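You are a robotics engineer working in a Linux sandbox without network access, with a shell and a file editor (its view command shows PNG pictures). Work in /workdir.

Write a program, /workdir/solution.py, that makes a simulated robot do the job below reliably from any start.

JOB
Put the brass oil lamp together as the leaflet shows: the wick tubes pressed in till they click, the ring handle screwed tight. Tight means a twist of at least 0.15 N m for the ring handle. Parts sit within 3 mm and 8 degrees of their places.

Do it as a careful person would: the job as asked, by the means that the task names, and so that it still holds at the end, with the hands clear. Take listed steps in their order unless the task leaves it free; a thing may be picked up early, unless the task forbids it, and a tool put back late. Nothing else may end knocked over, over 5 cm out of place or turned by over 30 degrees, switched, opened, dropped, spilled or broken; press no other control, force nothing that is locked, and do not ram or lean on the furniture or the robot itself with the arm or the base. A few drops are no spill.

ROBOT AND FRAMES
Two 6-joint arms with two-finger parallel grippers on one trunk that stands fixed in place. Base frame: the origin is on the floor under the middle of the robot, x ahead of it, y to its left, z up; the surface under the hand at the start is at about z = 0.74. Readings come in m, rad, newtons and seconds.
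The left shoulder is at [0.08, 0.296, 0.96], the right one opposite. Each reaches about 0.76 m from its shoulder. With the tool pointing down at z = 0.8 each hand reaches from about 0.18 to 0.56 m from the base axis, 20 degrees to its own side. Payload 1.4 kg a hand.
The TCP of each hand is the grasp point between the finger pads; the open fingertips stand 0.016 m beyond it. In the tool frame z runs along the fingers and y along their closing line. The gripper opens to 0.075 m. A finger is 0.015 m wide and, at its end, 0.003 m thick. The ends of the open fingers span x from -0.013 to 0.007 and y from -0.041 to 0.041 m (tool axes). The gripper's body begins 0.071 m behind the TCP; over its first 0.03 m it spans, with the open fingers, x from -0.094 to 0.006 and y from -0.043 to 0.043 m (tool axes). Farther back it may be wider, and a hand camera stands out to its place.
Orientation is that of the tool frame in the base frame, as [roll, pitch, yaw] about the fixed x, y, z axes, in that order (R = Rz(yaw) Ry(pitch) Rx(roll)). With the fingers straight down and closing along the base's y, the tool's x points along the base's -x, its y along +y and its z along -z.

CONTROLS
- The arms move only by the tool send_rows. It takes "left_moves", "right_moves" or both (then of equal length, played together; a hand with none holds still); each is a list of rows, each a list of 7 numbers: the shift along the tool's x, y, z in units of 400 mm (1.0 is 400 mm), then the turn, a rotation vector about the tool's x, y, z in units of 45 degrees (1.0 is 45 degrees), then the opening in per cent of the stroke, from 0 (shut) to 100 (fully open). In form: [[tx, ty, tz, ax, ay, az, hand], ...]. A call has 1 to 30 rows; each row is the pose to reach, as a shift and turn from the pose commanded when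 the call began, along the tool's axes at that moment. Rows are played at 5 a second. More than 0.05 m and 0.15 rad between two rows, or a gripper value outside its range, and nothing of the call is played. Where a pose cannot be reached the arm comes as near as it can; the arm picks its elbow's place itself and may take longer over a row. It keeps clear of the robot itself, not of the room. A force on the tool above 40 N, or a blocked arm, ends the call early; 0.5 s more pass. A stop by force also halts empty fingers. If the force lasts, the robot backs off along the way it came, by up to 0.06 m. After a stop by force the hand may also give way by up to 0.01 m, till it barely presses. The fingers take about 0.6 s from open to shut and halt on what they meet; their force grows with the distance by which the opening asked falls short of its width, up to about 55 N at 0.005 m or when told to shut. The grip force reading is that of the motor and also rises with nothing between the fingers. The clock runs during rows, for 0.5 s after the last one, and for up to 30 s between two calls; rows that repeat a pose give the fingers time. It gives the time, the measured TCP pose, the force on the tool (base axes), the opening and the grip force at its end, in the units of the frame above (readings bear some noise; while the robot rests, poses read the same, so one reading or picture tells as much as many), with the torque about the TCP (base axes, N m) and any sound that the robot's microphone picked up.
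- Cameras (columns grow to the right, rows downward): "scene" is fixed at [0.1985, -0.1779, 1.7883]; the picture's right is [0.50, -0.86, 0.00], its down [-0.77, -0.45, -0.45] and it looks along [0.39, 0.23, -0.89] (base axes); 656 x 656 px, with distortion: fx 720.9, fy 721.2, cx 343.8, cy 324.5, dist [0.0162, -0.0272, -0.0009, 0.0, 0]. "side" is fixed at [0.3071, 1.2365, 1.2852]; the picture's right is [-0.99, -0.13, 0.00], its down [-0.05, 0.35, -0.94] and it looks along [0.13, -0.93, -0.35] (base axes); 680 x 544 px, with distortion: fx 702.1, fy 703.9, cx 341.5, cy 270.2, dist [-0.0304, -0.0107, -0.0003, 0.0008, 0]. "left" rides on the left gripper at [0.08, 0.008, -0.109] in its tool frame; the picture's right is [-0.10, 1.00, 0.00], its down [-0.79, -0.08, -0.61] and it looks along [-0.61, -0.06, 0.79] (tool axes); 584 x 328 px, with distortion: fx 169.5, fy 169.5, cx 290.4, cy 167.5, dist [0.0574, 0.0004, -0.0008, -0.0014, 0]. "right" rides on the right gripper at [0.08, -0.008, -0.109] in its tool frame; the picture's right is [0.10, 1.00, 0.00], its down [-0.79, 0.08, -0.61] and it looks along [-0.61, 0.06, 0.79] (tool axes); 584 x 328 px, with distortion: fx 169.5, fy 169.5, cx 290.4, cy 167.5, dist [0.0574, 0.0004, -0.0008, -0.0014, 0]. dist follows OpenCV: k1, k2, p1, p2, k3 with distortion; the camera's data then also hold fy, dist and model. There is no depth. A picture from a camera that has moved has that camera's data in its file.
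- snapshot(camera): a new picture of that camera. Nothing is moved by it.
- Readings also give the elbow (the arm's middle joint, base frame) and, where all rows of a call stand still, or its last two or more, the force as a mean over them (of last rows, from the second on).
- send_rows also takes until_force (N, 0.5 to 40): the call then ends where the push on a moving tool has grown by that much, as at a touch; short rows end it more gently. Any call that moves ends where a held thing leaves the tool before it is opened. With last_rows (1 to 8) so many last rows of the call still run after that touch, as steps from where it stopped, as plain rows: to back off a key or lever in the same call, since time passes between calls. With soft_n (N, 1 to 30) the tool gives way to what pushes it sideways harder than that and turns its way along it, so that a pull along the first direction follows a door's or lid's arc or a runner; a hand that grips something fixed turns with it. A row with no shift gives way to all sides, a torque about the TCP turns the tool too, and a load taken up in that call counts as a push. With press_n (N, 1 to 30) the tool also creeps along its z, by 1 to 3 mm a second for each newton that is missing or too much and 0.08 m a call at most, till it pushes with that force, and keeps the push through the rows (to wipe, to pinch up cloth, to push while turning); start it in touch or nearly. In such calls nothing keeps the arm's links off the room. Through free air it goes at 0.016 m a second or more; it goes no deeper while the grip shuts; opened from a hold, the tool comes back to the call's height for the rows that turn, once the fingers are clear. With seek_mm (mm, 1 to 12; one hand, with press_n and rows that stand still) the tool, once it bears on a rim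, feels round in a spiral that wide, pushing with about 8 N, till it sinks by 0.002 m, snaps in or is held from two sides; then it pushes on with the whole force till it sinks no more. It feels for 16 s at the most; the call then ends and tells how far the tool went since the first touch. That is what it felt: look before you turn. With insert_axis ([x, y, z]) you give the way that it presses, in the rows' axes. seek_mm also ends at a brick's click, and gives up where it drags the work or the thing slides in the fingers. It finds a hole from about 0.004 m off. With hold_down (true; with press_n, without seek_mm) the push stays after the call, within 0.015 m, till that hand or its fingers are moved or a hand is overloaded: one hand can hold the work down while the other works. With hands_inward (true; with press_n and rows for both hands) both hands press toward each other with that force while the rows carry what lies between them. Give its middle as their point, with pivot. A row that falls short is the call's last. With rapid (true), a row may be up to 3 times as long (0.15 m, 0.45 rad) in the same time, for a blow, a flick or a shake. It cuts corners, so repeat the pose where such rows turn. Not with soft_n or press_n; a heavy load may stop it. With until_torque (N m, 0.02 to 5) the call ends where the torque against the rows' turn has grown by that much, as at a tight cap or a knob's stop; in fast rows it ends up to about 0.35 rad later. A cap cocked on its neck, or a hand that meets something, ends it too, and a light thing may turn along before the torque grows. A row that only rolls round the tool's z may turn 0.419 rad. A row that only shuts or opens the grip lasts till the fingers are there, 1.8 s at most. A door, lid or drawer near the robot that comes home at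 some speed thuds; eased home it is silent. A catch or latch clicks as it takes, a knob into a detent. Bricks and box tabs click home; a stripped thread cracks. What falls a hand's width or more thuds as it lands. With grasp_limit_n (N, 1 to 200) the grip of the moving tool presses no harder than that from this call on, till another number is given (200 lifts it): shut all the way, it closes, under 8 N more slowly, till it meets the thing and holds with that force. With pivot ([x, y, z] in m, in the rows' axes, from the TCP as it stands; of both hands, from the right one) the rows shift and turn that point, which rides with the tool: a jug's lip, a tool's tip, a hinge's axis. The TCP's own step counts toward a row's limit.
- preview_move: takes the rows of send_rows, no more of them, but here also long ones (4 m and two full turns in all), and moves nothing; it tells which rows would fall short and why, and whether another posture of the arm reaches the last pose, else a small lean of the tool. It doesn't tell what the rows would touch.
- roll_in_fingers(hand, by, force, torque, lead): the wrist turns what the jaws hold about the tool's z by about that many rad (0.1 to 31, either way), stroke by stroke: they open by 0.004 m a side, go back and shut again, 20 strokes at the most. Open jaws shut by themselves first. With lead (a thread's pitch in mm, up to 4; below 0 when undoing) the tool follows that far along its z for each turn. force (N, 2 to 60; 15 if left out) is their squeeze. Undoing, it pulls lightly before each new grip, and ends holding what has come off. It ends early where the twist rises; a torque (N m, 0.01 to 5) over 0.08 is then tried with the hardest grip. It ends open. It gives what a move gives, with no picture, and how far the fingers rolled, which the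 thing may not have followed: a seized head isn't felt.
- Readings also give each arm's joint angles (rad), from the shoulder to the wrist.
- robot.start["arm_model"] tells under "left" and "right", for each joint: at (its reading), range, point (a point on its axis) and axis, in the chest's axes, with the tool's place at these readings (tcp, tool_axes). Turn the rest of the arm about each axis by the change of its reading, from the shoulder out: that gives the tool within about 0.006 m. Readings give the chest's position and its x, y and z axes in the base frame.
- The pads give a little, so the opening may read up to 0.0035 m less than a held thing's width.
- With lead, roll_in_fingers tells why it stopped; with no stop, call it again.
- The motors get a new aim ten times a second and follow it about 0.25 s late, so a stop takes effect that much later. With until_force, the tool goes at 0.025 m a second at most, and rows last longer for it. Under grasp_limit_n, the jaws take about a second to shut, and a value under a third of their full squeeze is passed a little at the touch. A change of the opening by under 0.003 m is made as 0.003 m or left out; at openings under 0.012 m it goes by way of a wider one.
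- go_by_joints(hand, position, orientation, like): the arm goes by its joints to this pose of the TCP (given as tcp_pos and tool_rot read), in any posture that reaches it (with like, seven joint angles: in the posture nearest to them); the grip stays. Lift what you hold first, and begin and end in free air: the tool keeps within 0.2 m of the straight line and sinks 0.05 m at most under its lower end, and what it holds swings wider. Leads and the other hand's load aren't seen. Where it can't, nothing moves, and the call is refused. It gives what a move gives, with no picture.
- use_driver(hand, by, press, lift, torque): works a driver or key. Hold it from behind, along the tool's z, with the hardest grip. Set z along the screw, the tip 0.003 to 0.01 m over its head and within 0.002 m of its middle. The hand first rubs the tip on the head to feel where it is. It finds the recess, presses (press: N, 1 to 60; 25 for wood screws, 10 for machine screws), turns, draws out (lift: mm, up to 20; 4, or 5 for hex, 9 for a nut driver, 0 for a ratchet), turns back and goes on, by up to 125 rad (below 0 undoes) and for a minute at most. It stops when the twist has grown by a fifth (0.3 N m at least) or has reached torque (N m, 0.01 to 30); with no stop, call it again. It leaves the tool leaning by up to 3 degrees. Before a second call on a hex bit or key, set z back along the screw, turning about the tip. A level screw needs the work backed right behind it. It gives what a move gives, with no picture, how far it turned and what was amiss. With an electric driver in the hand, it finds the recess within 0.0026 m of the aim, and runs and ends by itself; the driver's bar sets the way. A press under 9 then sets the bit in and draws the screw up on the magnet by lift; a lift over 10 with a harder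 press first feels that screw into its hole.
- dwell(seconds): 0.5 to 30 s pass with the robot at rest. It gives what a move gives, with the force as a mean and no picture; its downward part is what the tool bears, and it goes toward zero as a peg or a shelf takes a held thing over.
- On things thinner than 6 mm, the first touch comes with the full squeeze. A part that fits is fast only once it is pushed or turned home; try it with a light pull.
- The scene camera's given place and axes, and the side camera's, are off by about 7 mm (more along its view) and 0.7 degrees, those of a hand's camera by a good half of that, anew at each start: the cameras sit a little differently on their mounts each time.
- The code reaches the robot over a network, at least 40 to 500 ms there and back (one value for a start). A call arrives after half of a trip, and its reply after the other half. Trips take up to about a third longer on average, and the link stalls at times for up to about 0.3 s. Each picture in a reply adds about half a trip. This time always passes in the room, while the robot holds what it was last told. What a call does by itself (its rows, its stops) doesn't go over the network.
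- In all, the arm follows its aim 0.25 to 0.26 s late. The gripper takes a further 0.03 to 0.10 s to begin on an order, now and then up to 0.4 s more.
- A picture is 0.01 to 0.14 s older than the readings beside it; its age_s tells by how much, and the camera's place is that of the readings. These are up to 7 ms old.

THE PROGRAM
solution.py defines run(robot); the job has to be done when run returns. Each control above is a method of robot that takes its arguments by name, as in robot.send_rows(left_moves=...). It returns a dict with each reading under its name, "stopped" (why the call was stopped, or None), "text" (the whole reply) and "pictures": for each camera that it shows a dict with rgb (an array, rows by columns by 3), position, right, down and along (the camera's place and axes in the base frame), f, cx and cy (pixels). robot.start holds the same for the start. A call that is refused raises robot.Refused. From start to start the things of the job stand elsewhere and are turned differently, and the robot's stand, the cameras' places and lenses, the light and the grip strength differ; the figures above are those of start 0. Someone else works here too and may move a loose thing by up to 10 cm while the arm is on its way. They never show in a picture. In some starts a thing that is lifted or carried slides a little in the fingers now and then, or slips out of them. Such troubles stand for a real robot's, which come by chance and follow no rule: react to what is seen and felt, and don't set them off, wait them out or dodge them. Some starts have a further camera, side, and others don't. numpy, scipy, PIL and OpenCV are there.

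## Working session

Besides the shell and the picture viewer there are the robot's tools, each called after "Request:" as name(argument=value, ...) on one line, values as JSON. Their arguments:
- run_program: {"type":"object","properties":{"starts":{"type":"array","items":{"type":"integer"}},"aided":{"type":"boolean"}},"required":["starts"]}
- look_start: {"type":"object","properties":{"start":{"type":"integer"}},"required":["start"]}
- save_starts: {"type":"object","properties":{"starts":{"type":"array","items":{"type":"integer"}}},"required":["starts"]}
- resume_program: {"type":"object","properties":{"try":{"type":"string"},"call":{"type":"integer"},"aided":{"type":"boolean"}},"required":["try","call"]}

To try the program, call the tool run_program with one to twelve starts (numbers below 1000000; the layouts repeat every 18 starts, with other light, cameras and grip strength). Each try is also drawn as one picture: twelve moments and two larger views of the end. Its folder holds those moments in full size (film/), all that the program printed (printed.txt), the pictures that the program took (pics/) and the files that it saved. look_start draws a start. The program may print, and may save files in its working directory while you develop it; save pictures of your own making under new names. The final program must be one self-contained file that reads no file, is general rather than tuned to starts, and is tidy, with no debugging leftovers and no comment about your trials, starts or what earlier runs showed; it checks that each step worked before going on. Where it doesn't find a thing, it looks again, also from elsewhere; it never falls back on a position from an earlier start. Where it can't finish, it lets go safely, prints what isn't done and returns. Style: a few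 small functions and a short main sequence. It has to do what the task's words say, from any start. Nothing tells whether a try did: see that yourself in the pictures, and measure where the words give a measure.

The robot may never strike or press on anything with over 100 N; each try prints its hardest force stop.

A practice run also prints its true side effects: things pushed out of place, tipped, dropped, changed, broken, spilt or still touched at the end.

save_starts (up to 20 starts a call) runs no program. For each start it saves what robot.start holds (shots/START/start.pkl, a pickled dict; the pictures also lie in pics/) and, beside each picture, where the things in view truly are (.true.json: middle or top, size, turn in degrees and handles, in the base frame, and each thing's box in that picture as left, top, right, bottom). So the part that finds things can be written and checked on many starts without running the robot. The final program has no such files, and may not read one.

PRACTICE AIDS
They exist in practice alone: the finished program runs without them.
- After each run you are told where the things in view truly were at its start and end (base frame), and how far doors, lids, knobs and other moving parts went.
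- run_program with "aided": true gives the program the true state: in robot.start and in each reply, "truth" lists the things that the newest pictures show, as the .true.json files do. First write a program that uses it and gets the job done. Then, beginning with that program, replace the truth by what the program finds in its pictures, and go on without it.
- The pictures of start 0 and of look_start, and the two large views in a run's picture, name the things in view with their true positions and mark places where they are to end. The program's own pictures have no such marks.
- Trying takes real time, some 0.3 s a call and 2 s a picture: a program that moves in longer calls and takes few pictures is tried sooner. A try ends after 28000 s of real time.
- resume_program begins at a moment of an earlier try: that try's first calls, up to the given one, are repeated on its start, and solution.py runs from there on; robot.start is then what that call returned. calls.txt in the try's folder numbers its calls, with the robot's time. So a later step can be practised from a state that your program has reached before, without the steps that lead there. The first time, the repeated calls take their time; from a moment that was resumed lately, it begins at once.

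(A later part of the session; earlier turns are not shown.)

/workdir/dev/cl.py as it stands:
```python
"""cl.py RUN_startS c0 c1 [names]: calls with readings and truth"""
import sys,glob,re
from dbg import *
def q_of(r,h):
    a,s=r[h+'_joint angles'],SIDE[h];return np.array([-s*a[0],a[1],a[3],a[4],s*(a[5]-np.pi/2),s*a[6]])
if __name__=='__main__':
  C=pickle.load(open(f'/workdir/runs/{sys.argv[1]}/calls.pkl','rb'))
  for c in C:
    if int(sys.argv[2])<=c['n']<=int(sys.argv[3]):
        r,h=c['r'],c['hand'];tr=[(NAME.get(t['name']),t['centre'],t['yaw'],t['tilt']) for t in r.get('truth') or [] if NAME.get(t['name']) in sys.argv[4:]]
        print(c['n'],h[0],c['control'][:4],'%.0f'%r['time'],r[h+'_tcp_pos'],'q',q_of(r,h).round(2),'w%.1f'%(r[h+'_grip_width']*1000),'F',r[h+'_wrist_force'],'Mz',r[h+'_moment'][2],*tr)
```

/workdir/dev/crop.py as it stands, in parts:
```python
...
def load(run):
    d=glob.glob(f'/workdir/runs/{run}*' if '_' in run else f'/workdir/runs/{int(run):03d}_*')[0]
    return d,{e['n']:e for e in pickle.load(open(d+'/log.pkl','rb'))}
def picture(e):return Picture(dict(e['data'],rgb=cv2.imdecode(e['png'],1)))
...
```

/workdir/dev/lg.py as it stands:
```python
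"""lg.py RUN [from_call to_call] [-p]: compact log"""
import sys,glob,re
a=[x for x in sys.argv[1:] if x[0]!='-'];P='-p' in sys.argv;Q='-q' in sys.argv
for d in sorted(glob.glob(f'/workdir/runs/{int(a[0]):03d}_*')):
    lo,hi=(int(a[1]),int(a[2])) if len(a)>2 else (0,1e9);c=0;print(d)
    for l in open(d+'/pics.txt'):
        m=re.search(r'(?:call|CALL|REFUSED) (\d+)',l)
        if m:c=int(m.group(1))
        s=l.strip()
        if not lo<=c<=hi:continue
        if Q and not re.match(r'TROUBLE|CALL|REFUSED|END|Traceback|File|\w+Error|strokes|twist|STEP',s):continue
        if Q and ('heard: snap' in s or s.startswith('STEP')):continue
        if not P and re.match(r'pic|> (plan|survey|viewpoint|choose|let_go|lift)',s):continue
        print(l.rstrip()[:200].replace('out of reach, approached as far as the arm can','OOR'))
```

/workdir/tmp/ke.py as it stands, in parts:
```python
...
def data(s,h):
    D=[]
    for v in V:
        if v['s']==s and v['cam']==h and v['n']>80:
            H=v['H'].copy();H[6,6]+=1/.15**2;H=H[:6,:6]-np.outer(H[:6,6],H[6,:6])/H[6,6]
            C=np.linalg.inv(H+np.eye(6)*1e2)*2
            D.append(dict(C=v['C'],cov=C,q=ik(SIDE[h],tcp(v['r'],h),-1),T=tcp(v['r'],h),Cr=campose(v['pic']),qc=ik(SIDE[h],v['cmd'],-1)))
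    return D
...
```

Request:
run_program(starts=[0,1,3,4,6,7,8,9], aided=true)

```text
start 0: the program ran to its end; ended at 376 s after 230 calls; force stops 0; side effects: none; picture: runs/032_start0/film.png
truly, at the start (base frame, m): lamp foot middle [0.352, 0.259, 0.837], turned -109.0 degrees; lamp stem middle [0.57, 0.231, 0.775], turned 56.0 degrees; oil font middle [0.558, 0.369, 0.768], turned 93.0 degrees; font cover middle [0.554, 0.088, 0.753], turned 105.0 degrees; wick tube middle [0.654, -0.034, 0.749], turned 53.0 degrees; wick tube middle [0.491, 0.151, 0.749], turned -164.0 degrees; wick tube middle [0.455, -0.15, 0.749], turned -99.0 degrees; ring handle middle [0.603, -0.353, 0.756], turned -51.0 degrees
truly, at the end (base frame, m): lamp foot middle [0.316, -0.054, 0.837], turned -153.0 degrees; lamp stem middle [0.316, -0.054, 0.81], turned 27.0 degrees; oil font middle [0.319, -0.068, 0.873], turned 11.0 degrees; font cover middle [0.554, 0.088, 0.753], turned 105.0 degrees; wick tube middle [0.654, -0.034, 0.749], turned 53.0 degrees; wick tube middle [0.259, -0.033, 0.899], turned 57.0 degrees; wick tube middle [0.327, -0.112, 0.899], turned -82.0 degrees; ring handle middle [0.603, -0.353, 0.756], turned -51.0 degrees
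no hand can take the tube 3
no hand can take the tube 3
no hand can take the tube 3
no hand can take the tube 3
no hand can take the tube 3
Not done: tube 3, cover, ring

start 1: the program ran to its end; ended at 796 s after 429 calls; force stops 0; side effects: none; picture: runs/032_start1/film.png
truly, at the start (base frame, m): lamp foot middle [0.458, 0.081, 0.837], turned -80.0 degrees; lamp stem middle [0.596, 0.273, 0.775], turned 33.0 degrees; oil font middle [0.397, 0.262, 0.768], turned 129.0 degrees; font cover middle [0.427, -0.355, 0.753], turned 78.0 degrees; wick tube middle [0.543, 0.018, 0.749], turned -91.0 degrees; wick tube middle [0.586, 0.061, 0.749], turned -60.0 degrees; wick tube middle [0.362, -0.148, 0.749], turned -141.0 degrees; ring handle middle [0.457, -0.139, 0.748], turned -133.0 degrees; parts board middle [0.541, -0.172, 0.753], turned -104.0 degrees
truly, at the end (base frame, m): lamp foot middle [0.328, 0.028, 0.837], turned -104.0 degrees; lamp stem middle [0.328, 0.028, 0.81], turned -22.0 degrees; oil font middle [0.337, 0.04, 0.873], turned 144.0 degrees; font cover middle [0.328, 0.028, 0.913], turned 114.0 degrees; wick tube middle [0.268, 0.034, 0.899], turned 178.0 degrees; wick tube middle [0.363, 0.076, 0.899], turned 115.0 degrees; wick tube middle [0.353, -0.027, 0.899], turned -74.0 degrees; ring handle middle [0.328, 0.028, 0.959], turned 174.0 degrees
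no hand can take the tube 2
Done.

start 3: the program ran to its end; ended at 164 s after 82 calls; force stops 0; side effects: none; picture: runs/032_start3/film.png
truly, at the start (base frame, m): lamp foot middle [0.479, 0.104, 0.837], turned -94.0 degrees; lamp stem middle [0.628, 0.003, 0.775], turned 159.0 degrees; oil font middle [0.441, 0.309, 0.768], turned 53.0 degrees; font cover middle [0.415, -0.035, 0.753], turned -94.0 degrees; wick tube middle [0.522, -0.267, 0.749], turned 18.0 degrees; wick tube middle [0.619, 0.11, 0.749], turned -40.0 degrees; wick tube middle [0.339, -0.062, 0.749], turned 176.0 degrees; ring handle middle [0.563, -0.093, 0.766], turned -106.0 degrees; parts board middle [0.556, -0.121, 0.753], turned -88.0 degrees
truly, at the end (base frame, m): lamp foot middle [0.329, 0.082, 0.837], turned -117.0 degrees; lamp stem middle [0.628, 0.003, 0.775], turned 159.0 degrees; oil font middle [0.441, 0.309, 0.768], turned 53.0 degrees; font cover middle [0.415, -0.035, 0.753], turned -94.0 degrees; wick tube middle [0.522, -0.267, 0.749], turned 18.0 degrees; wick tube middle [0.619, 0.11, 0.749], turned -40.0 degrees; wick tube middle [0.339, -0.062, 0.749], turned 176.0 degrees; ring handle middle [0.563, -0.093, 0.766], turned -106.0 degrees
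the foot slipped out of the hand
the stem is not where it was seen
the stem is not where it was seen
the stem is not where it was seen
the stem is not where it was seen
the stem is not where it was seen
Not done: stem, font, tube 1, tube 2, tube 3, cover, ring

start 4: the program ran to its end; ended at 1030 s after 478 calls; force stops 0; side effects: none; picture: runs/032_start4/film.png
truly, at the start (base frame, m): lamp foot middle [0.533, 0.132, 0.837], turned -102.0 degrees; lamp stem middle [0.487, 0.029, 0.775], turned -24.0 degrees; oil font middle [0.422, 0.326, 0.768], turned 57.0 degrees; font cover middle [0.331, -0.24, 0.753], turned -154.0 degrees; wick tube middle [0.384, -0.026, 0.749], turned -28.0 degrees; wick tube middle [0.57, 0.002, 0.749], turned -113.0 degrees; wick tube middle [0.329, 0.112, 0.749], turned 143.0 degrees; ring handle middle [0.504, -0.113, 0.754], turned -49.0 degrees; parts board middle [0.539, -0.2, 0.753], turned -97.0 degrees
truly, at the end (base frame, m): lamp foot middle [0.298, 0.033, 0.837], turned -137.0 degrees; lamp stem middle [0.298, 0.034, 0.81], turned -28.0 degrees; oil font middle [0.314, 0.032, 0.873], turned 87.0 degrees; font cover middle [0.298, 0.033, 0.913], turned 17.0 degrees; wick tube middle [0.271, 0.087, 0.899], turned -133.0 degrees; wick tube middle [0.359, 0.03, 0.899], turned -25.0 degrees; wick tube middle [0.266, -0.017, 0.899], turned -25.0 degrees; ring handle middle [0.298, 0.033, 0.959], turned -158.0 degrees; parts board middle [0.539, -0.2, 0.753], turned -97.0 degrees
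the stem or the foot is not where it should be
the right arm does not get where it should
Done.

start 6: the program ran to its end; ended at 184 s after 113 calls; force stops 0; side effects: none; picture: runs/032_start6/film.png
truly, at the start (base frame, m): lamp foot middle [0.556, 0.167, 0.837], turned 155.0 degrees; lamp stem middle [0.424, 0.229, 0.775], turned -104.0 degrees; oil font middle [0.399, 0.401, 0.768], turned 60.0 degrees; font cover middle [0.533, 0.338, 0.753], turned -132.0 degrees; wick tube middle [0.599, -0.121, 0.749], turned -48.0 degrees; wick tube middle [0.433, 0.008, 0.749], turned -6.0 degrees; wick tube middle [0.428, -0.201, 0.749], turned -172.0 degrees; ring handle middle [0.362, -0.216, 0.748], turned -126.0 degrees; parts board middle [0.51, -0.115, 0.753], turned -90.0 degrees; leaflet middle [0.78, 0.206, 0.873], turned -80.0 degrees
truly, at the end (base frame, m): lamp foot middle [0.289, -0.019, 0.837], turned 120.0 degrees; lamp stem middle [0.288, -0.019, 0.81], turned -132.0 degrees; oil font middle [0.45, -0.047, 0.772], turned -143.0 degrees; font cover middle [0.533, 0.338, 0.753], turned -132.0 degrees; wick tube middle [0.599, -0.121, 0.749], turned -48.0 degrees; wick tube middle [0.412, 0.007, 0.749], turned 53.0 degrees; wick tube middle [0.428, -0.201, 0.749], turned -172.0 degrees; ring handle middle [0.362, -0.216, 0.748], turned -126.0 degrees
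the font slipped out of the hand
the font is not where it was seen
the font is not where it was seen
the font is not where it was seen
the font is not where it was seen
Not done: font, tube 1, tube 2, tube 3, cover, ring

start 7: the program ran to its end; ended at 834 s after 415 calls; force stops 0; side effects: none; picture: runs/032_start7/film.png
truly, at the start (base frame, m): lamp foot middle [0.469, 0.016, 0.837], turned 74.0 degrees; lamp stem middle [0.624, -0.203, 0.775], turned -176.0 degrees; oil font middle [0.672, 0.104, 0.768], turned 163.0 degrees; font cover middle [0.358, -0.094, 0.753], turned -148.0 degrees; wick tube middle [0.522, -0.287, 0.749], turned -81.0 degrees; wick tube middle [0.472, -0.169, 0.749], turned -129.0 degrees; wick tube middle [0.475, -0.239, 0.749], turned -124.0 degrees; ring handle middle [0.561, -0.146, 0.748], turned 143.0 degrees; parts board middle [0.35, -0.301, 0.753], turned -135.0 degrees; oil jug middle [0.441, -0.83, 0.81], turned -105.0 degrees
truly, at the end (base frame, m): lamp foot middle [0.36, 0.051, 0.837], turned 82.0 degrees; lamp stem middle [0.359, 0.051, 0.81], turned -134.0 degrees; oil font middle [0.361, 0.066, 0.873], turned 172.0 degrees; font cover middle [0.359, 0.051, 0.913], turned 71.0 degrees; wick tube middle [0.367, 0.111, 0.899], turned 162.0 degrees; wick tube middle [0.406, 0.014, 0.899], turned -72.0 degrees; wick tube middle [0.304, 0.029, 0.899], turned 157.0 degrees; ring handle middle [0.36, 0.051, 0.959], turned 80.0 degrees; parts board middle [0.35, -0.301, 0.753], turned -135.0 degrees
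the tube 1 has moved
Done.

start 8: the program ran to its end; ended at 776 s after 440 calls; force stops 2, the hardest at 40 N; side effects: none; picture: runs/032_start8/film.png
truly, at the start (base frame, m): lamp foot middle [0.393, 0.325, 0.837], turned 29.0 degrees; lamp stem middle [0.461, -0.195, 0.775], turned -124.0 degrees; oil font middle [0.553, 0.087, 0.768], turned 3.0 degrees; font cover middle [0.361, 0.11, 0.753], turned -148.0 degrees; wick tube middle [0.231, -0.129, 0.749], turned -59.0 degrees; wick tube middle [0.435, -0.07, 0.749], turned -37.0 degrees; wick tube middle [0.494, -0.101, 0.749], turned 81.0 degrees; ring handle middle [0.438, -0.375, 0.762], turned -95.0 degrees; parts board middle [0.484, -0.314, 0.753], turned -85.0 degrees
truly, at the end (base frame, m): lamp foot middle [0.265, 0.016, 0.837], turned -26.0 degrees; lamp stem middle [0.265, 0.016, 0.81], turned -97.0 degrees; oil font middle [0.257, 0.003, 0.873], turned -32.0 degrees; font cover middle [0.265, 0.016, 0.913], turned 177.0 degrees; wick tube middle [0.325, 0.013, 0.899], turned -79.0 degrees; wick tube middle [0.233, -0.036, 0.899], turned -162.0 degrees; wick tube middle [0.236, 0.068, 0.899], turned 54.0 degrees; ring handle middle [0.265, 0.016, 0.959], turned 165.0 degrees; parts board middle [0.485, -0.308, 0.753], turned -86.0 degrees
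the tube 2 is not where it was seen
the hand met something
the hand met something
Done.

start 9: the program ran to its end; ended at 915 s after 521 calls; force stops 1, the hardest at 40 N; side effects: none; picture: runs/032_start9/film.png
truly, at the start (base frame, m): lamp foot middle [0.488, 0.078, 0.837], turned -180.0 degrees; lamp stem middle [0.515, -0.059, 0.775], turned -166.0 degrees; oil font middle [0.367, 0.284, 0.768], turned -56.0 degrees; font cover middle [0.337, -0.145, 0.753], turned 68.0 degrees; wick tube middle [0.304, -0.275, 0.749], turned -120.0 degrees; wick tube middle [0.26, -0.147, 0.749], turned -65.0 degrees; wick tube middle [0.3, 0.034, 0.749], turned -34.0 degrees; ring handle middle [0.562, -0.215, 0.748], turned 45.0 degrees; parts board middle [0.46, -0.265, 0.753], turned -90.0 degrees
truly, at the end (base frame, m): lamp foot middle [0.323, 0.0, 0.837], turned 161.0 degrees; lamp stem middle [0.323, 0.0, 0.81], turned -155.0 degrees; oil font middle [0.316, 0.014, 0.873], turned -155.0 degrees; font cover middle [0.323, 0.0, 0.913], turned 37.0 degrees; wick tube middle [0.288, -0.049, 0.899], turned -65.0 degrees; wick tube middle [0.297, 0.054, 0.899], turned 179.0 degrees; wick tube middle [0.382, -0.005, 0.899], turned -31.0 degrees; ring handle middle [0.323, 0.0, 0.959], turned 164.0 degrees; parts board middle [0.46, -0.265, 0.753], turned -90.0 degrees
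the tube 3 did not stay where it was put
the hand met something
the tube 3 does not go on
the right arm does not reach
Done.
```

```bash
cd /workdir; python dev/lg.py 32 -q | grep -v "torque grew" | cut -c1-190
```

```text
/workdir/runs/032_start0
  TROUBLE no hand can take the tube 3 call 213
  TROUBLE no hand can take the tube 3 call 219
  TROUBLE no hand can take the tube 3 call 224
  TROUBLE no hand can take the tube 3 call 227
  TROUBLE no hand can take the tube 3 call 230
END call 230 t 368 cpu 53
/workdir/runs/032_start1
  TROUBLE no hand can take the tube 2 call 164
    CALL 327 send_rows left None left hand OOR: row 4 (row 4: the arm would meet the other arm; short by 0.031 m and 0.105 rad)
    CALL 329 send_rows left None left hand OOR: row 3 (row 3: the arm would meet the other arm; short by 0.01 m and 0.035 rad)
   twist [0.12, 0.07, 0.13, 0.1, 0.17, 0.14, 0.1, 0.17, 0.19, 0.19, 0.17, 0.2, 0.17, 0.2, 0.25, 0.24, 0.21, 0.32, 0.31, 0.3]
   strokes 8 [-0.0001 -0.0001  0.1846]
END call 429 t 796 cpu 90
/workdir/runs/032_start3
   TROUBLE the foot slipped out of the hand call 17
  TROUBLE the stem is not where it was seen call 57
  TROUBLE the stem is not where it was seen call 63
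  TROUBLE the stem is not where it was seen call 69
  TROUBLE the stem is not where it was seen call 75
  TROUBLE the stem is not where it was seen call 81
END call 82 t 164 cpu 21
/workdir/runs/032_start4
 TROUBLE the stem or the foot is not where it should be call 68
   CALL 212 send_rows right None right hand OOR: row 7 (row 7: the arm would meet the robot's body; short by 0.034 m and 0.105 rad)
   CALL 214 send_rows right None right hand OOR: row 3 (row 3: the arm would meet the robot's body; short by 0.02 m and 0.035 rad)
   CALL 216 send_rows right None right hand OOR: row 7 (row 7: the arm would meet the robot's body; short by 0.022 m and 0.07 rad)
  TROUBLE the right arm does not get where it should call 217
   twist [0.07, 0.28, 0.25, 0.34, 0.34, 0.4]
   strokes 8 [ 0.     -0.0001  0.1864]
END call 478 t 1029 cpu 101
/workdir/runs/032_start6
 TROUBLE the font slipped out of the hand call 88
  TROUBLE the font is not where it was seen call 94
  TROUBLE the font is not where it was seen call 100
  TROUBLE the font is not where it was seen call 106
  TROUBLE the font is not where it was seen call 112
END call 113 t 184 cpu 25
/workdir/runs/032_start7
  TROUBLE the tube 1 has moved call 120
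   twist [0.05, 0.15, 0.13, 0.15, 0.24, 0.32, 0.23, 0.3, 0.35, 0.35, 0.38]
   strokes 8 [ 0.0003 -0.0001  0.1852]
END call 415 t 834 cpu 77
/workdir/runs/032_start8
  TROUBLE the tube 2 is not where it was seen call 166
   CALL 176 send_rows right stopped in row 7 (right hand): the force on the tool passed its limit at 40 N (the readings are from after the stop); the commanded pose is now the measured one
  TROUBLE the hand met something call 177
   CALL 239 send_rows right stopped in row 7 (right hand): the force on the tool passed its limit at 40 N (the readings are from after the stop); the commanded pose is now the measured one
  TROUBLE the hand met something call 240
   twist [0.09, 0.17, 0.21, 0.18, 0.23, 0.23, 0.2, 0.27, 0.26, 0.31, 0.3, 0.3, 0.35, 0.34, 0.36, 0.38]
   strokes 8 [0.     0.0002 0.1863]
END call 440 t 776 cpu 77
/workdir/runs/032_start9
   TROUBLE the tube 3 did not stay where it was put call 24
   CALL 185 send_rows right stopped in row 7 (right hand): the force on the tool passed its limit at 40 N (the readings are from after the stop); the commanded pose is now the measured one
  TROUBLE the hand met something call 186
 TROUBLE the tube 3 does not go on call 292
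  TROUBLE the right arm does not reach call 402
   twist [0.03, 0.16, 0.21, 0.22, 0.31, 0.23, 0.25, 0.31, 0.33, 0.33, 0.35, 0.46]
   strokes 8 [-0.0001  0.      0.1853]
END call 521 t 914 cpu 102
```

```bash
cd /workdir/dev && cat > tw.py <<'E'
from cl import *
for d in sorted(glob.glob(f'/workdir/runs/{int(sys.argv[1]):03d}_*')):
    C=pickle.load(open(d+'/calls.pkl','rb'))
    k=[i for i,c in enumerate(C) if 'torque grew' in (c['r']['stopped'] or '')]
    if not k:continue
    h=C[k[-1]]['hand'];out=[]
    for c in C[k[-1]-1:k[-1]+25]:
        r=c['r'];y={t['name']:t['yaw'] for t in r.get('truth') or []}
        if r[h+'_grip_width']>.02:break
        out.append('%.0f/%s/%s/%.2f/%.1f'%(np.degrees(q_of(r,h)[5]),int(y.get('ring handle',999)),int(y.get('lamp foot',999)),r[h+'_moment'][2],r[h+'_grip_width']*1000))
    print(d[-8:],len(k),r[h+'_grasp_force'],C[k[-1]]['r'][h+'_grasp_force'],' '.join(out[:3]+out[3::2]))
E
python tw.py 32
```

```text
2_start1 1 0.1 56.1 97/-125/-104/-0.01/5.9 57/-165/-104/0.03/5.9 57/-165/-104/0.01/5.9 56/-166/-104/0.12/5.9 54/-168/-104/0.13/5.9 52/-170/-104/0.17/5.9 50/-172/-104/0.10/5.9 48/-174/-104/0.19/5.9 45/-176/-104/0.17/5.9 43/-178/-104/0.17/5.9 41/179/-104/0.25/5.9 39/177/-104/0.21/5.9 37/175/-104/0.31/5.9 36/174/-104/0.08/5.9
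2_start4 1 0.2 51.2 -22/-138/-137/0.09/6.1 -37/-155/-137/0.03/6.1 -37/-155/-137/0.02/6.1 -38/-155/-137/0.07/6.1 -39/-155/-137/0.25/6.1 -41/-157/-137/0.34/6.1 -42/-158/-137/0.07/6.1
2_start7 1 0.0 54.1 -22/118/82/0.12/5.7 -56/87/82/-0.05/5.7 -56/87/82/0.01/5.7 -56/87/82/0.05/5.7 -58/87/82/0.13/5.7 -60/86/82/0.24/5.7 -63/84/82/0.23/5.7 -65/82/82/0.35/5.7 -67/80/82/0.38/5.7
2_start8 1 0.1 50.9 97/-135/-25/0.05/5.9 54/-179/-25/-0.03/5.9 54/-179/-25/-0.01/5.9 54/-179/-25/0.09/5.9 52/179/-25/0.21/5.9 50/177/-25/0.23/5.9 47/175/-25/0.20/5.9 45/173/-26/0.26/5.9 43/171/-26/0.30/5.9 41/169/-26/0.35/5.9 39/167/-26/0.36/5.9 38/165/-26/0.11/5.9
2_start9 1 0.1 50.9 -22/-154/161/0.00/6.1 -58/174/161/0.00/6.1 -58/174/161/0.03/6.1 -58/174/161/0.03/6.1 -59/173/161/0.21/6.1 -61/171/161/0.31/6.1 -64/169/161/0.25/6.1 -66/167/161/0.33/6.1 -68/165/161/0.35/6.1 -69/164/161/0.07/6.1
```

```bash
cd /workdir/dev && cat > tw2.py <<'E'
from cl import *
for d in sorted(sum([glob.glob(f'/workdir/runs/{int(a):03d}_*') for a in sys.argv[1:]],[])):
    C=pickle.load(open(d+'/calls.pkl','rb'))
    k=[i for i,c in enumerate(C) if 'torque grew' in (c['r']['stopped'] or '')]
    if not k:continue
    h=C[k[-1]]['hand'];first=[i for i,c in enumerate(C) if 'until_torque' in c['opt']][0];tot=0;last=None;out=[];free=[]
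    for i,c in enumerate(C[first-1:],first-1):
        r=c['r'];y={t['name']:t['yaw'] for t in r.get('truth') or []}
        if 'ring handle' not in y or 'lamp foot' not in y:continue
        a=y['ring handle']-y['lamp foot']
        if last is not None:tot+=(last-a+60)%360-60
        last=a
        if i<k[-1] and 'until_torque' in c['opt']:free.append(r[h+'_moment'][2])
        if i>k[-1]+2 and r[h+'_grip_width']<.02 and c['control']=='send_rows':out.append((tot,r[h+'_moment'][2]))
    out=np.array(out);print(d[-11:],'free %.2f'%np.mean(free),'fit',np.polyfit(out[:,0]-out[-1,0],out[:,1],1).round(3),out[0],out[-1],'rel',last%360)
E
python tw2.py 31 32
```

```text
/031_start2 free 0.01 fit [0.011 0.311] [1467.      0.16] [1476.      0.29] rel 270.0
/031_start5 free 0.05 fit [0.013 0.287] [1466.      0.13] [1475.      0.28] rel 15.0
/032_start1 free 0.04 fit [0.011 0.292] [1455.      0.07] [1474.     0.3] rel 278.0
/032_start4 free 0.00 fit [0.042 0.398] [1473.      0.28] [1476.     0.4] rel 339.0
/032_start7 free 0.07 fit [0.033 0.396] [1469.      0.15] [1476.      0.38] rel 358.0
/032_start8 free 0.04 fit [0.016 0.39 ] [1463.      0.17] [1477.      0.38] rel 191.0
/032_start9 free 0.04 fit [0.023 0.401] [1468.      0.16] [1478.      0.46] rel 3.0
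```

```bash
cd /workdir/dev && sed -i 's/^for d in sorted(glob.glob(f.\/workdir\/runs\/{int(a\[0\]):03d}_\*.)):/for d in sorted(glob.glob(f"\/workdir\/runs\/{a[0]}" if "_" in a[0] else f"\/workdir\/runs\/{int(a[0]):03d}_*")):/' lg.py && python lg.py 032_start3 12 58 -p | grep -v miss | cut -c1-170 | tail -22; python cl.py 032_start3 12 18 foot | cut -c1-200;  python cl.py 032_start6 80 90 font | cut -c1-200
```

```text
  > plan foot call 23 t 46
   = left (178, 7.5, 45, 45) 0 take [0.477 0.105 0.917] z [ 0.46 -0.18 -0.87] put (array([0.329, 0.081, 0.917]), array([ 0.38, -0.32, -0.87])) cpu 0.3
   pic 11 left left:198/0.96/2.4 board:147/0.99/1.3 foot:203/0.96/0.9 stem:64/0.94/0.8 ring:101/0.71/0.7 cover:57/0.79/1.4 t2:25/0.72/0.4 t3:30/0.43/0.5
   pic 12 left left:195/0.98/1.7 board:150/0.98/0.3 foot:290/0.94/1.1 stem:70/0.87/0.3 cover:126/0.94/0.5 ring:102/0.73/0.6 t2:25/0.68/0.1 t3:35/0.54/0.5
  > lift left foot call 28 t 55
    pic 13 left board:147/0.99/0.7 foot:234/0.97/0.2 stem:66/0.85/0.6 ring:101/0.72/0.3 cover:76/0.83/0.3 t2:24/0.54/0.3 t3:30/0.37/0.7
 > set_down left foot call 35 t 62
   pic 14 left board:70/0.99/0.8 foot:218/0.99/1.1 stem:59/0.93/0.9 cover:37/0.86/0.7 ring:45/0.58/0.4 t1:29/0.59/0.6 t2:23/0.83/0.2 t3:15/0.53/0.2
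  > let_go left foot call 48 t 79
   pic 15 left left:197/0.97/1.5 board:85/0.99/0.7 foot:195/0.96/0.6 stem:58/0.93/0.2 cover:39/0.92/1.0 ring:56/0.52/0.3 t1:33/0.70/0.4 t2:23/0.70/0.3 t3:16/0.44/0.4
STEP fit stem call 54 t 87 cpu 12
> fit stem call 54 t 87
 > take stem call 54 t 87
  > plan stem call 54 t 87
   = right (65, 28.5, 52, 52) 0 take [0.626 0.    0.805] z [ 0.9   0.08 -0.42] put (array([0.331, 0.074, 0.84 ]), array([-0.01,  0.91, -0.42])) cpu 0.2
   pic 16 right right:186/0.95/0.9 t2:104/0.77/1.6
  > survey right call 57 t 97
   = stem:1/0.00/0.0 |
  TROUBLE the stem is not where it was seen call 57
> clear_hands call 57 t 97
> overview call 58 t 104
  pic 17 scene board:183/0.99/0.6 foot:124/1.00/0.6 font:164/0.78/0.2 ring:112/0.81/0.6 cover:56/1.00/0.3 t1:30/0.93/0.1 t3:30/0.80/0.3 t2:28/0.71/0.3
12 l send 27 [0.4849, 0.1025, 0.9065] q [-0.43  0.5   1.52  0.62 -0.04 -0.07] w7.4 F [1.2, 1.1, 1.9] Mz -0.02 ('foot', [0.479, 0.104, 0.837], -94.0, 0)
13 l go_b 28 [0.4853, 0.1019, 0.9078] q [-0.43  0.5   1.52  0.63 -0.04 -0.07] w7.4 F [-5.0, 3.0, -11.0] Mz -0.02 ('foot', [0.479, 0.104, 0.837], -94.0, 0)
14 l go_b 30 [0.4855, 0.1022, 0.91] q [-0.43  0.5   1.52  0.63 -0.04 -0.07] w7.4 F [-3.9, 1.9, -15.9] Mz 0.01 ('foot', [0.478, 0.105, 0.838], -94.0, 0)
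15 l go_b 31 [0.4846, 0.1023, 0.918] q [-0.43  0.49  1.48  0.67 -0.04 -0.07] w7.4 F [-0.5, 0.7, -16.0] Mz -0.04 ('foot', [0.477, 0.105, 0.846], -94.0, 1)
17 l go_b 33 [0.5102, 0.0915, 0.997] q [-0.43  0.4   1.39  0.65 -0.04 -0.07] w0.0 F [-1.4, 0.0, -0.3] Mz -0.03 ('foot', [0.475, 0.106, 0.837], -94.0, 0)
18 l send 38 [0.2447, 0.4393, 0.9991] q [ 0.63  0.01  1.74  1.39 -0.   -0.12] w0.0 F [2.1, 1.1, 1.2] Mz 0.04 ('foot', [0.475, 0.106, 0.837], -94.0, 0)
80 l send 119 [0.3846, 0.4008, 0.8477] q [0.22 0.3  2.02 0.63 0.38 0.93] w68.1 F [-1.5, 0.3, 0.5] Mz 0.01 ('font', [0.399, 0.401, 0.768], 60.0, 0)
82 l send 121 [0.3832, 0.4037, 0.7936] q [0.22 0.42 2.1  0.43 0.38 0.91] w68.1 F [0.3, 0.1, 0.6] Mz 0.04 ('font', [0.399, 0.401, 0.768], 60.0, 0)
84 l send 123 [0.3863, 0.4053, 0.7983] q [0.22 0.41 2.1  0.43 0.39 0.91] w45.3 F [-0.2, -0.1, 6.0] Mz 0.03 ('font', [0.401, 0.402, 0.768], 58.0, 0)
85 l send 126 [0.3895, 0.4055, 0.8531] q [0.22 0.29 2.01 0.62 0.39 0.91] w45.3 F [-0.9, 0.2, -4.7] Mz -0.03 ('font', [0.404, 0.403, 0.822], 58.0, 1)
88 l go_b 132 [0.3014, -0.0153, 1.0274] q [-0.92  0.25  1.37  1.08  0.02  0.03] w0.0 F [0.3, -0.3, -0.7] Mz 0.02 ('font', [0.45, -0.047, 0.772], -143.0, 174)
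89 l send 136 [0.2422, 0.4415, 0.9999] q [ 0.63  0.01  1.74  1.39  0.   -0.13] w0.0 F [0.9, 1.6, 0.2] Mz 0.08 ('font', [0.45, -0.047, 0.772], -143.0, 174)
```

```bash
cd /workdir/dev && python cl.py 032_start6 85 88 foot | cut -c90-200; python - <<'E'
from crop import *
d,L=load('032_start3');e=L[16];im=picture(e).data['rgb'][:,:,::-1]
d,L=load('032_start6');print([(n,L[n]['cam']) for n in L if n>20])
ims=[cv2.resize(x,None,fx=1.5,fy=1.5,interpolation=cv2.INTER_CUBIC) for x in (im,picture(L[26]).data['rgb'][:,:,::-1])]
cv2.imwrite('../tmp/a.png',np.hstack(ims))
E
```

```text
.2, -4.7] Mz -0.03 ('foot', [0.289, -0.019, 0.837], 120.0, 0)
.3, -0.3, -0.7] Mz 0.02 ('foot', [0.289, -0.019, 0.837], 120.0, 0)
[(21, 'left'), (22, 'left'), (23, 'left'), (24, 'left'), (25, 'scene'), (26, 'left'), (27, 'right'), (28, 'right'), (29, 'scene'), (30, 'left'), (31, 'right'), (32, 'right'), (33, 'scene'), (34, 'left'), (35, 'right'), (36, 'right'), (37, 'scene'), (38, 'left'), (39, 'right'), (40, 'right')]
```

View /workdir/tmp/a.png

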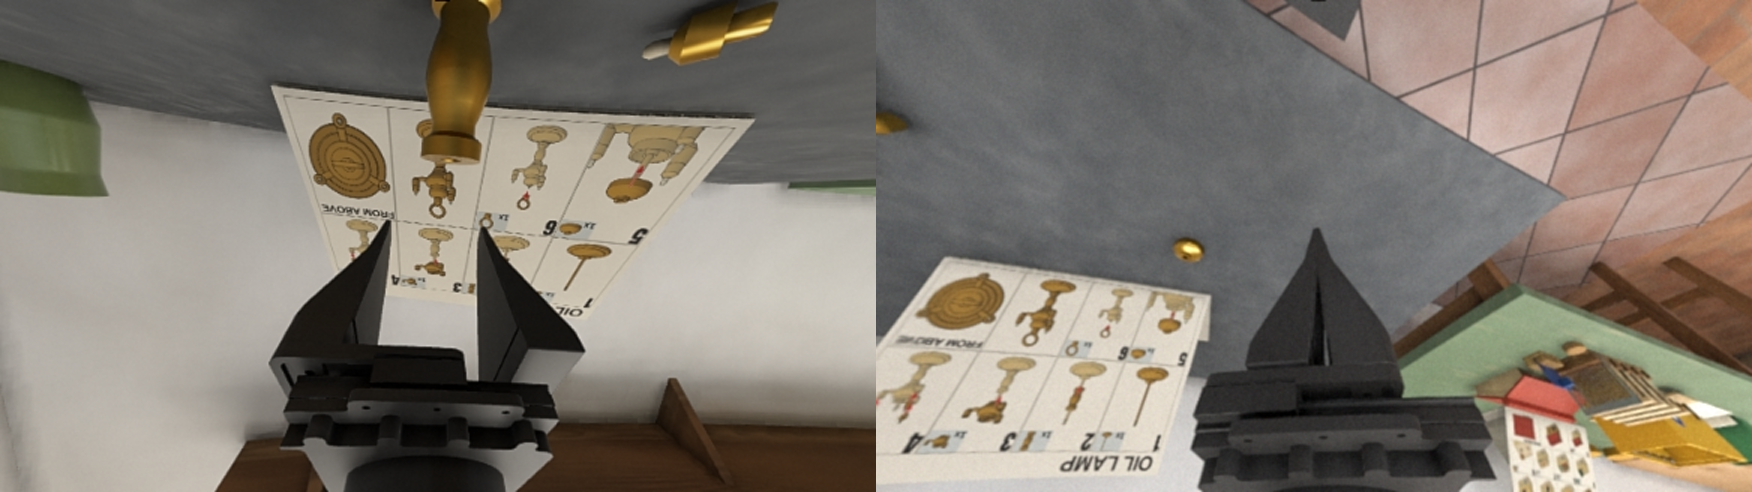

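```bash
cd /workdir && ls && wc -l src/*.py && cat dev/mk.py
```

```text
dev
pics
runs
shots
solution.py
src
start0
tmp
  126 src/0_geometry.py
  150 src/1_shapes.py
  191 src/2_vision.py
  200 src/3_filter.py
  151 src/4_finding.py
  187 src/5_arm.py
  130 src/6_plan.py
  352 src/7_job.py
 1487 total
import glob
open('/workdir/dev/lamp.py','w').write(''.join(open(f).read() for f in sorted(glob.glob('/workdir/src/*.py'))).rstrip()+'\n')
```

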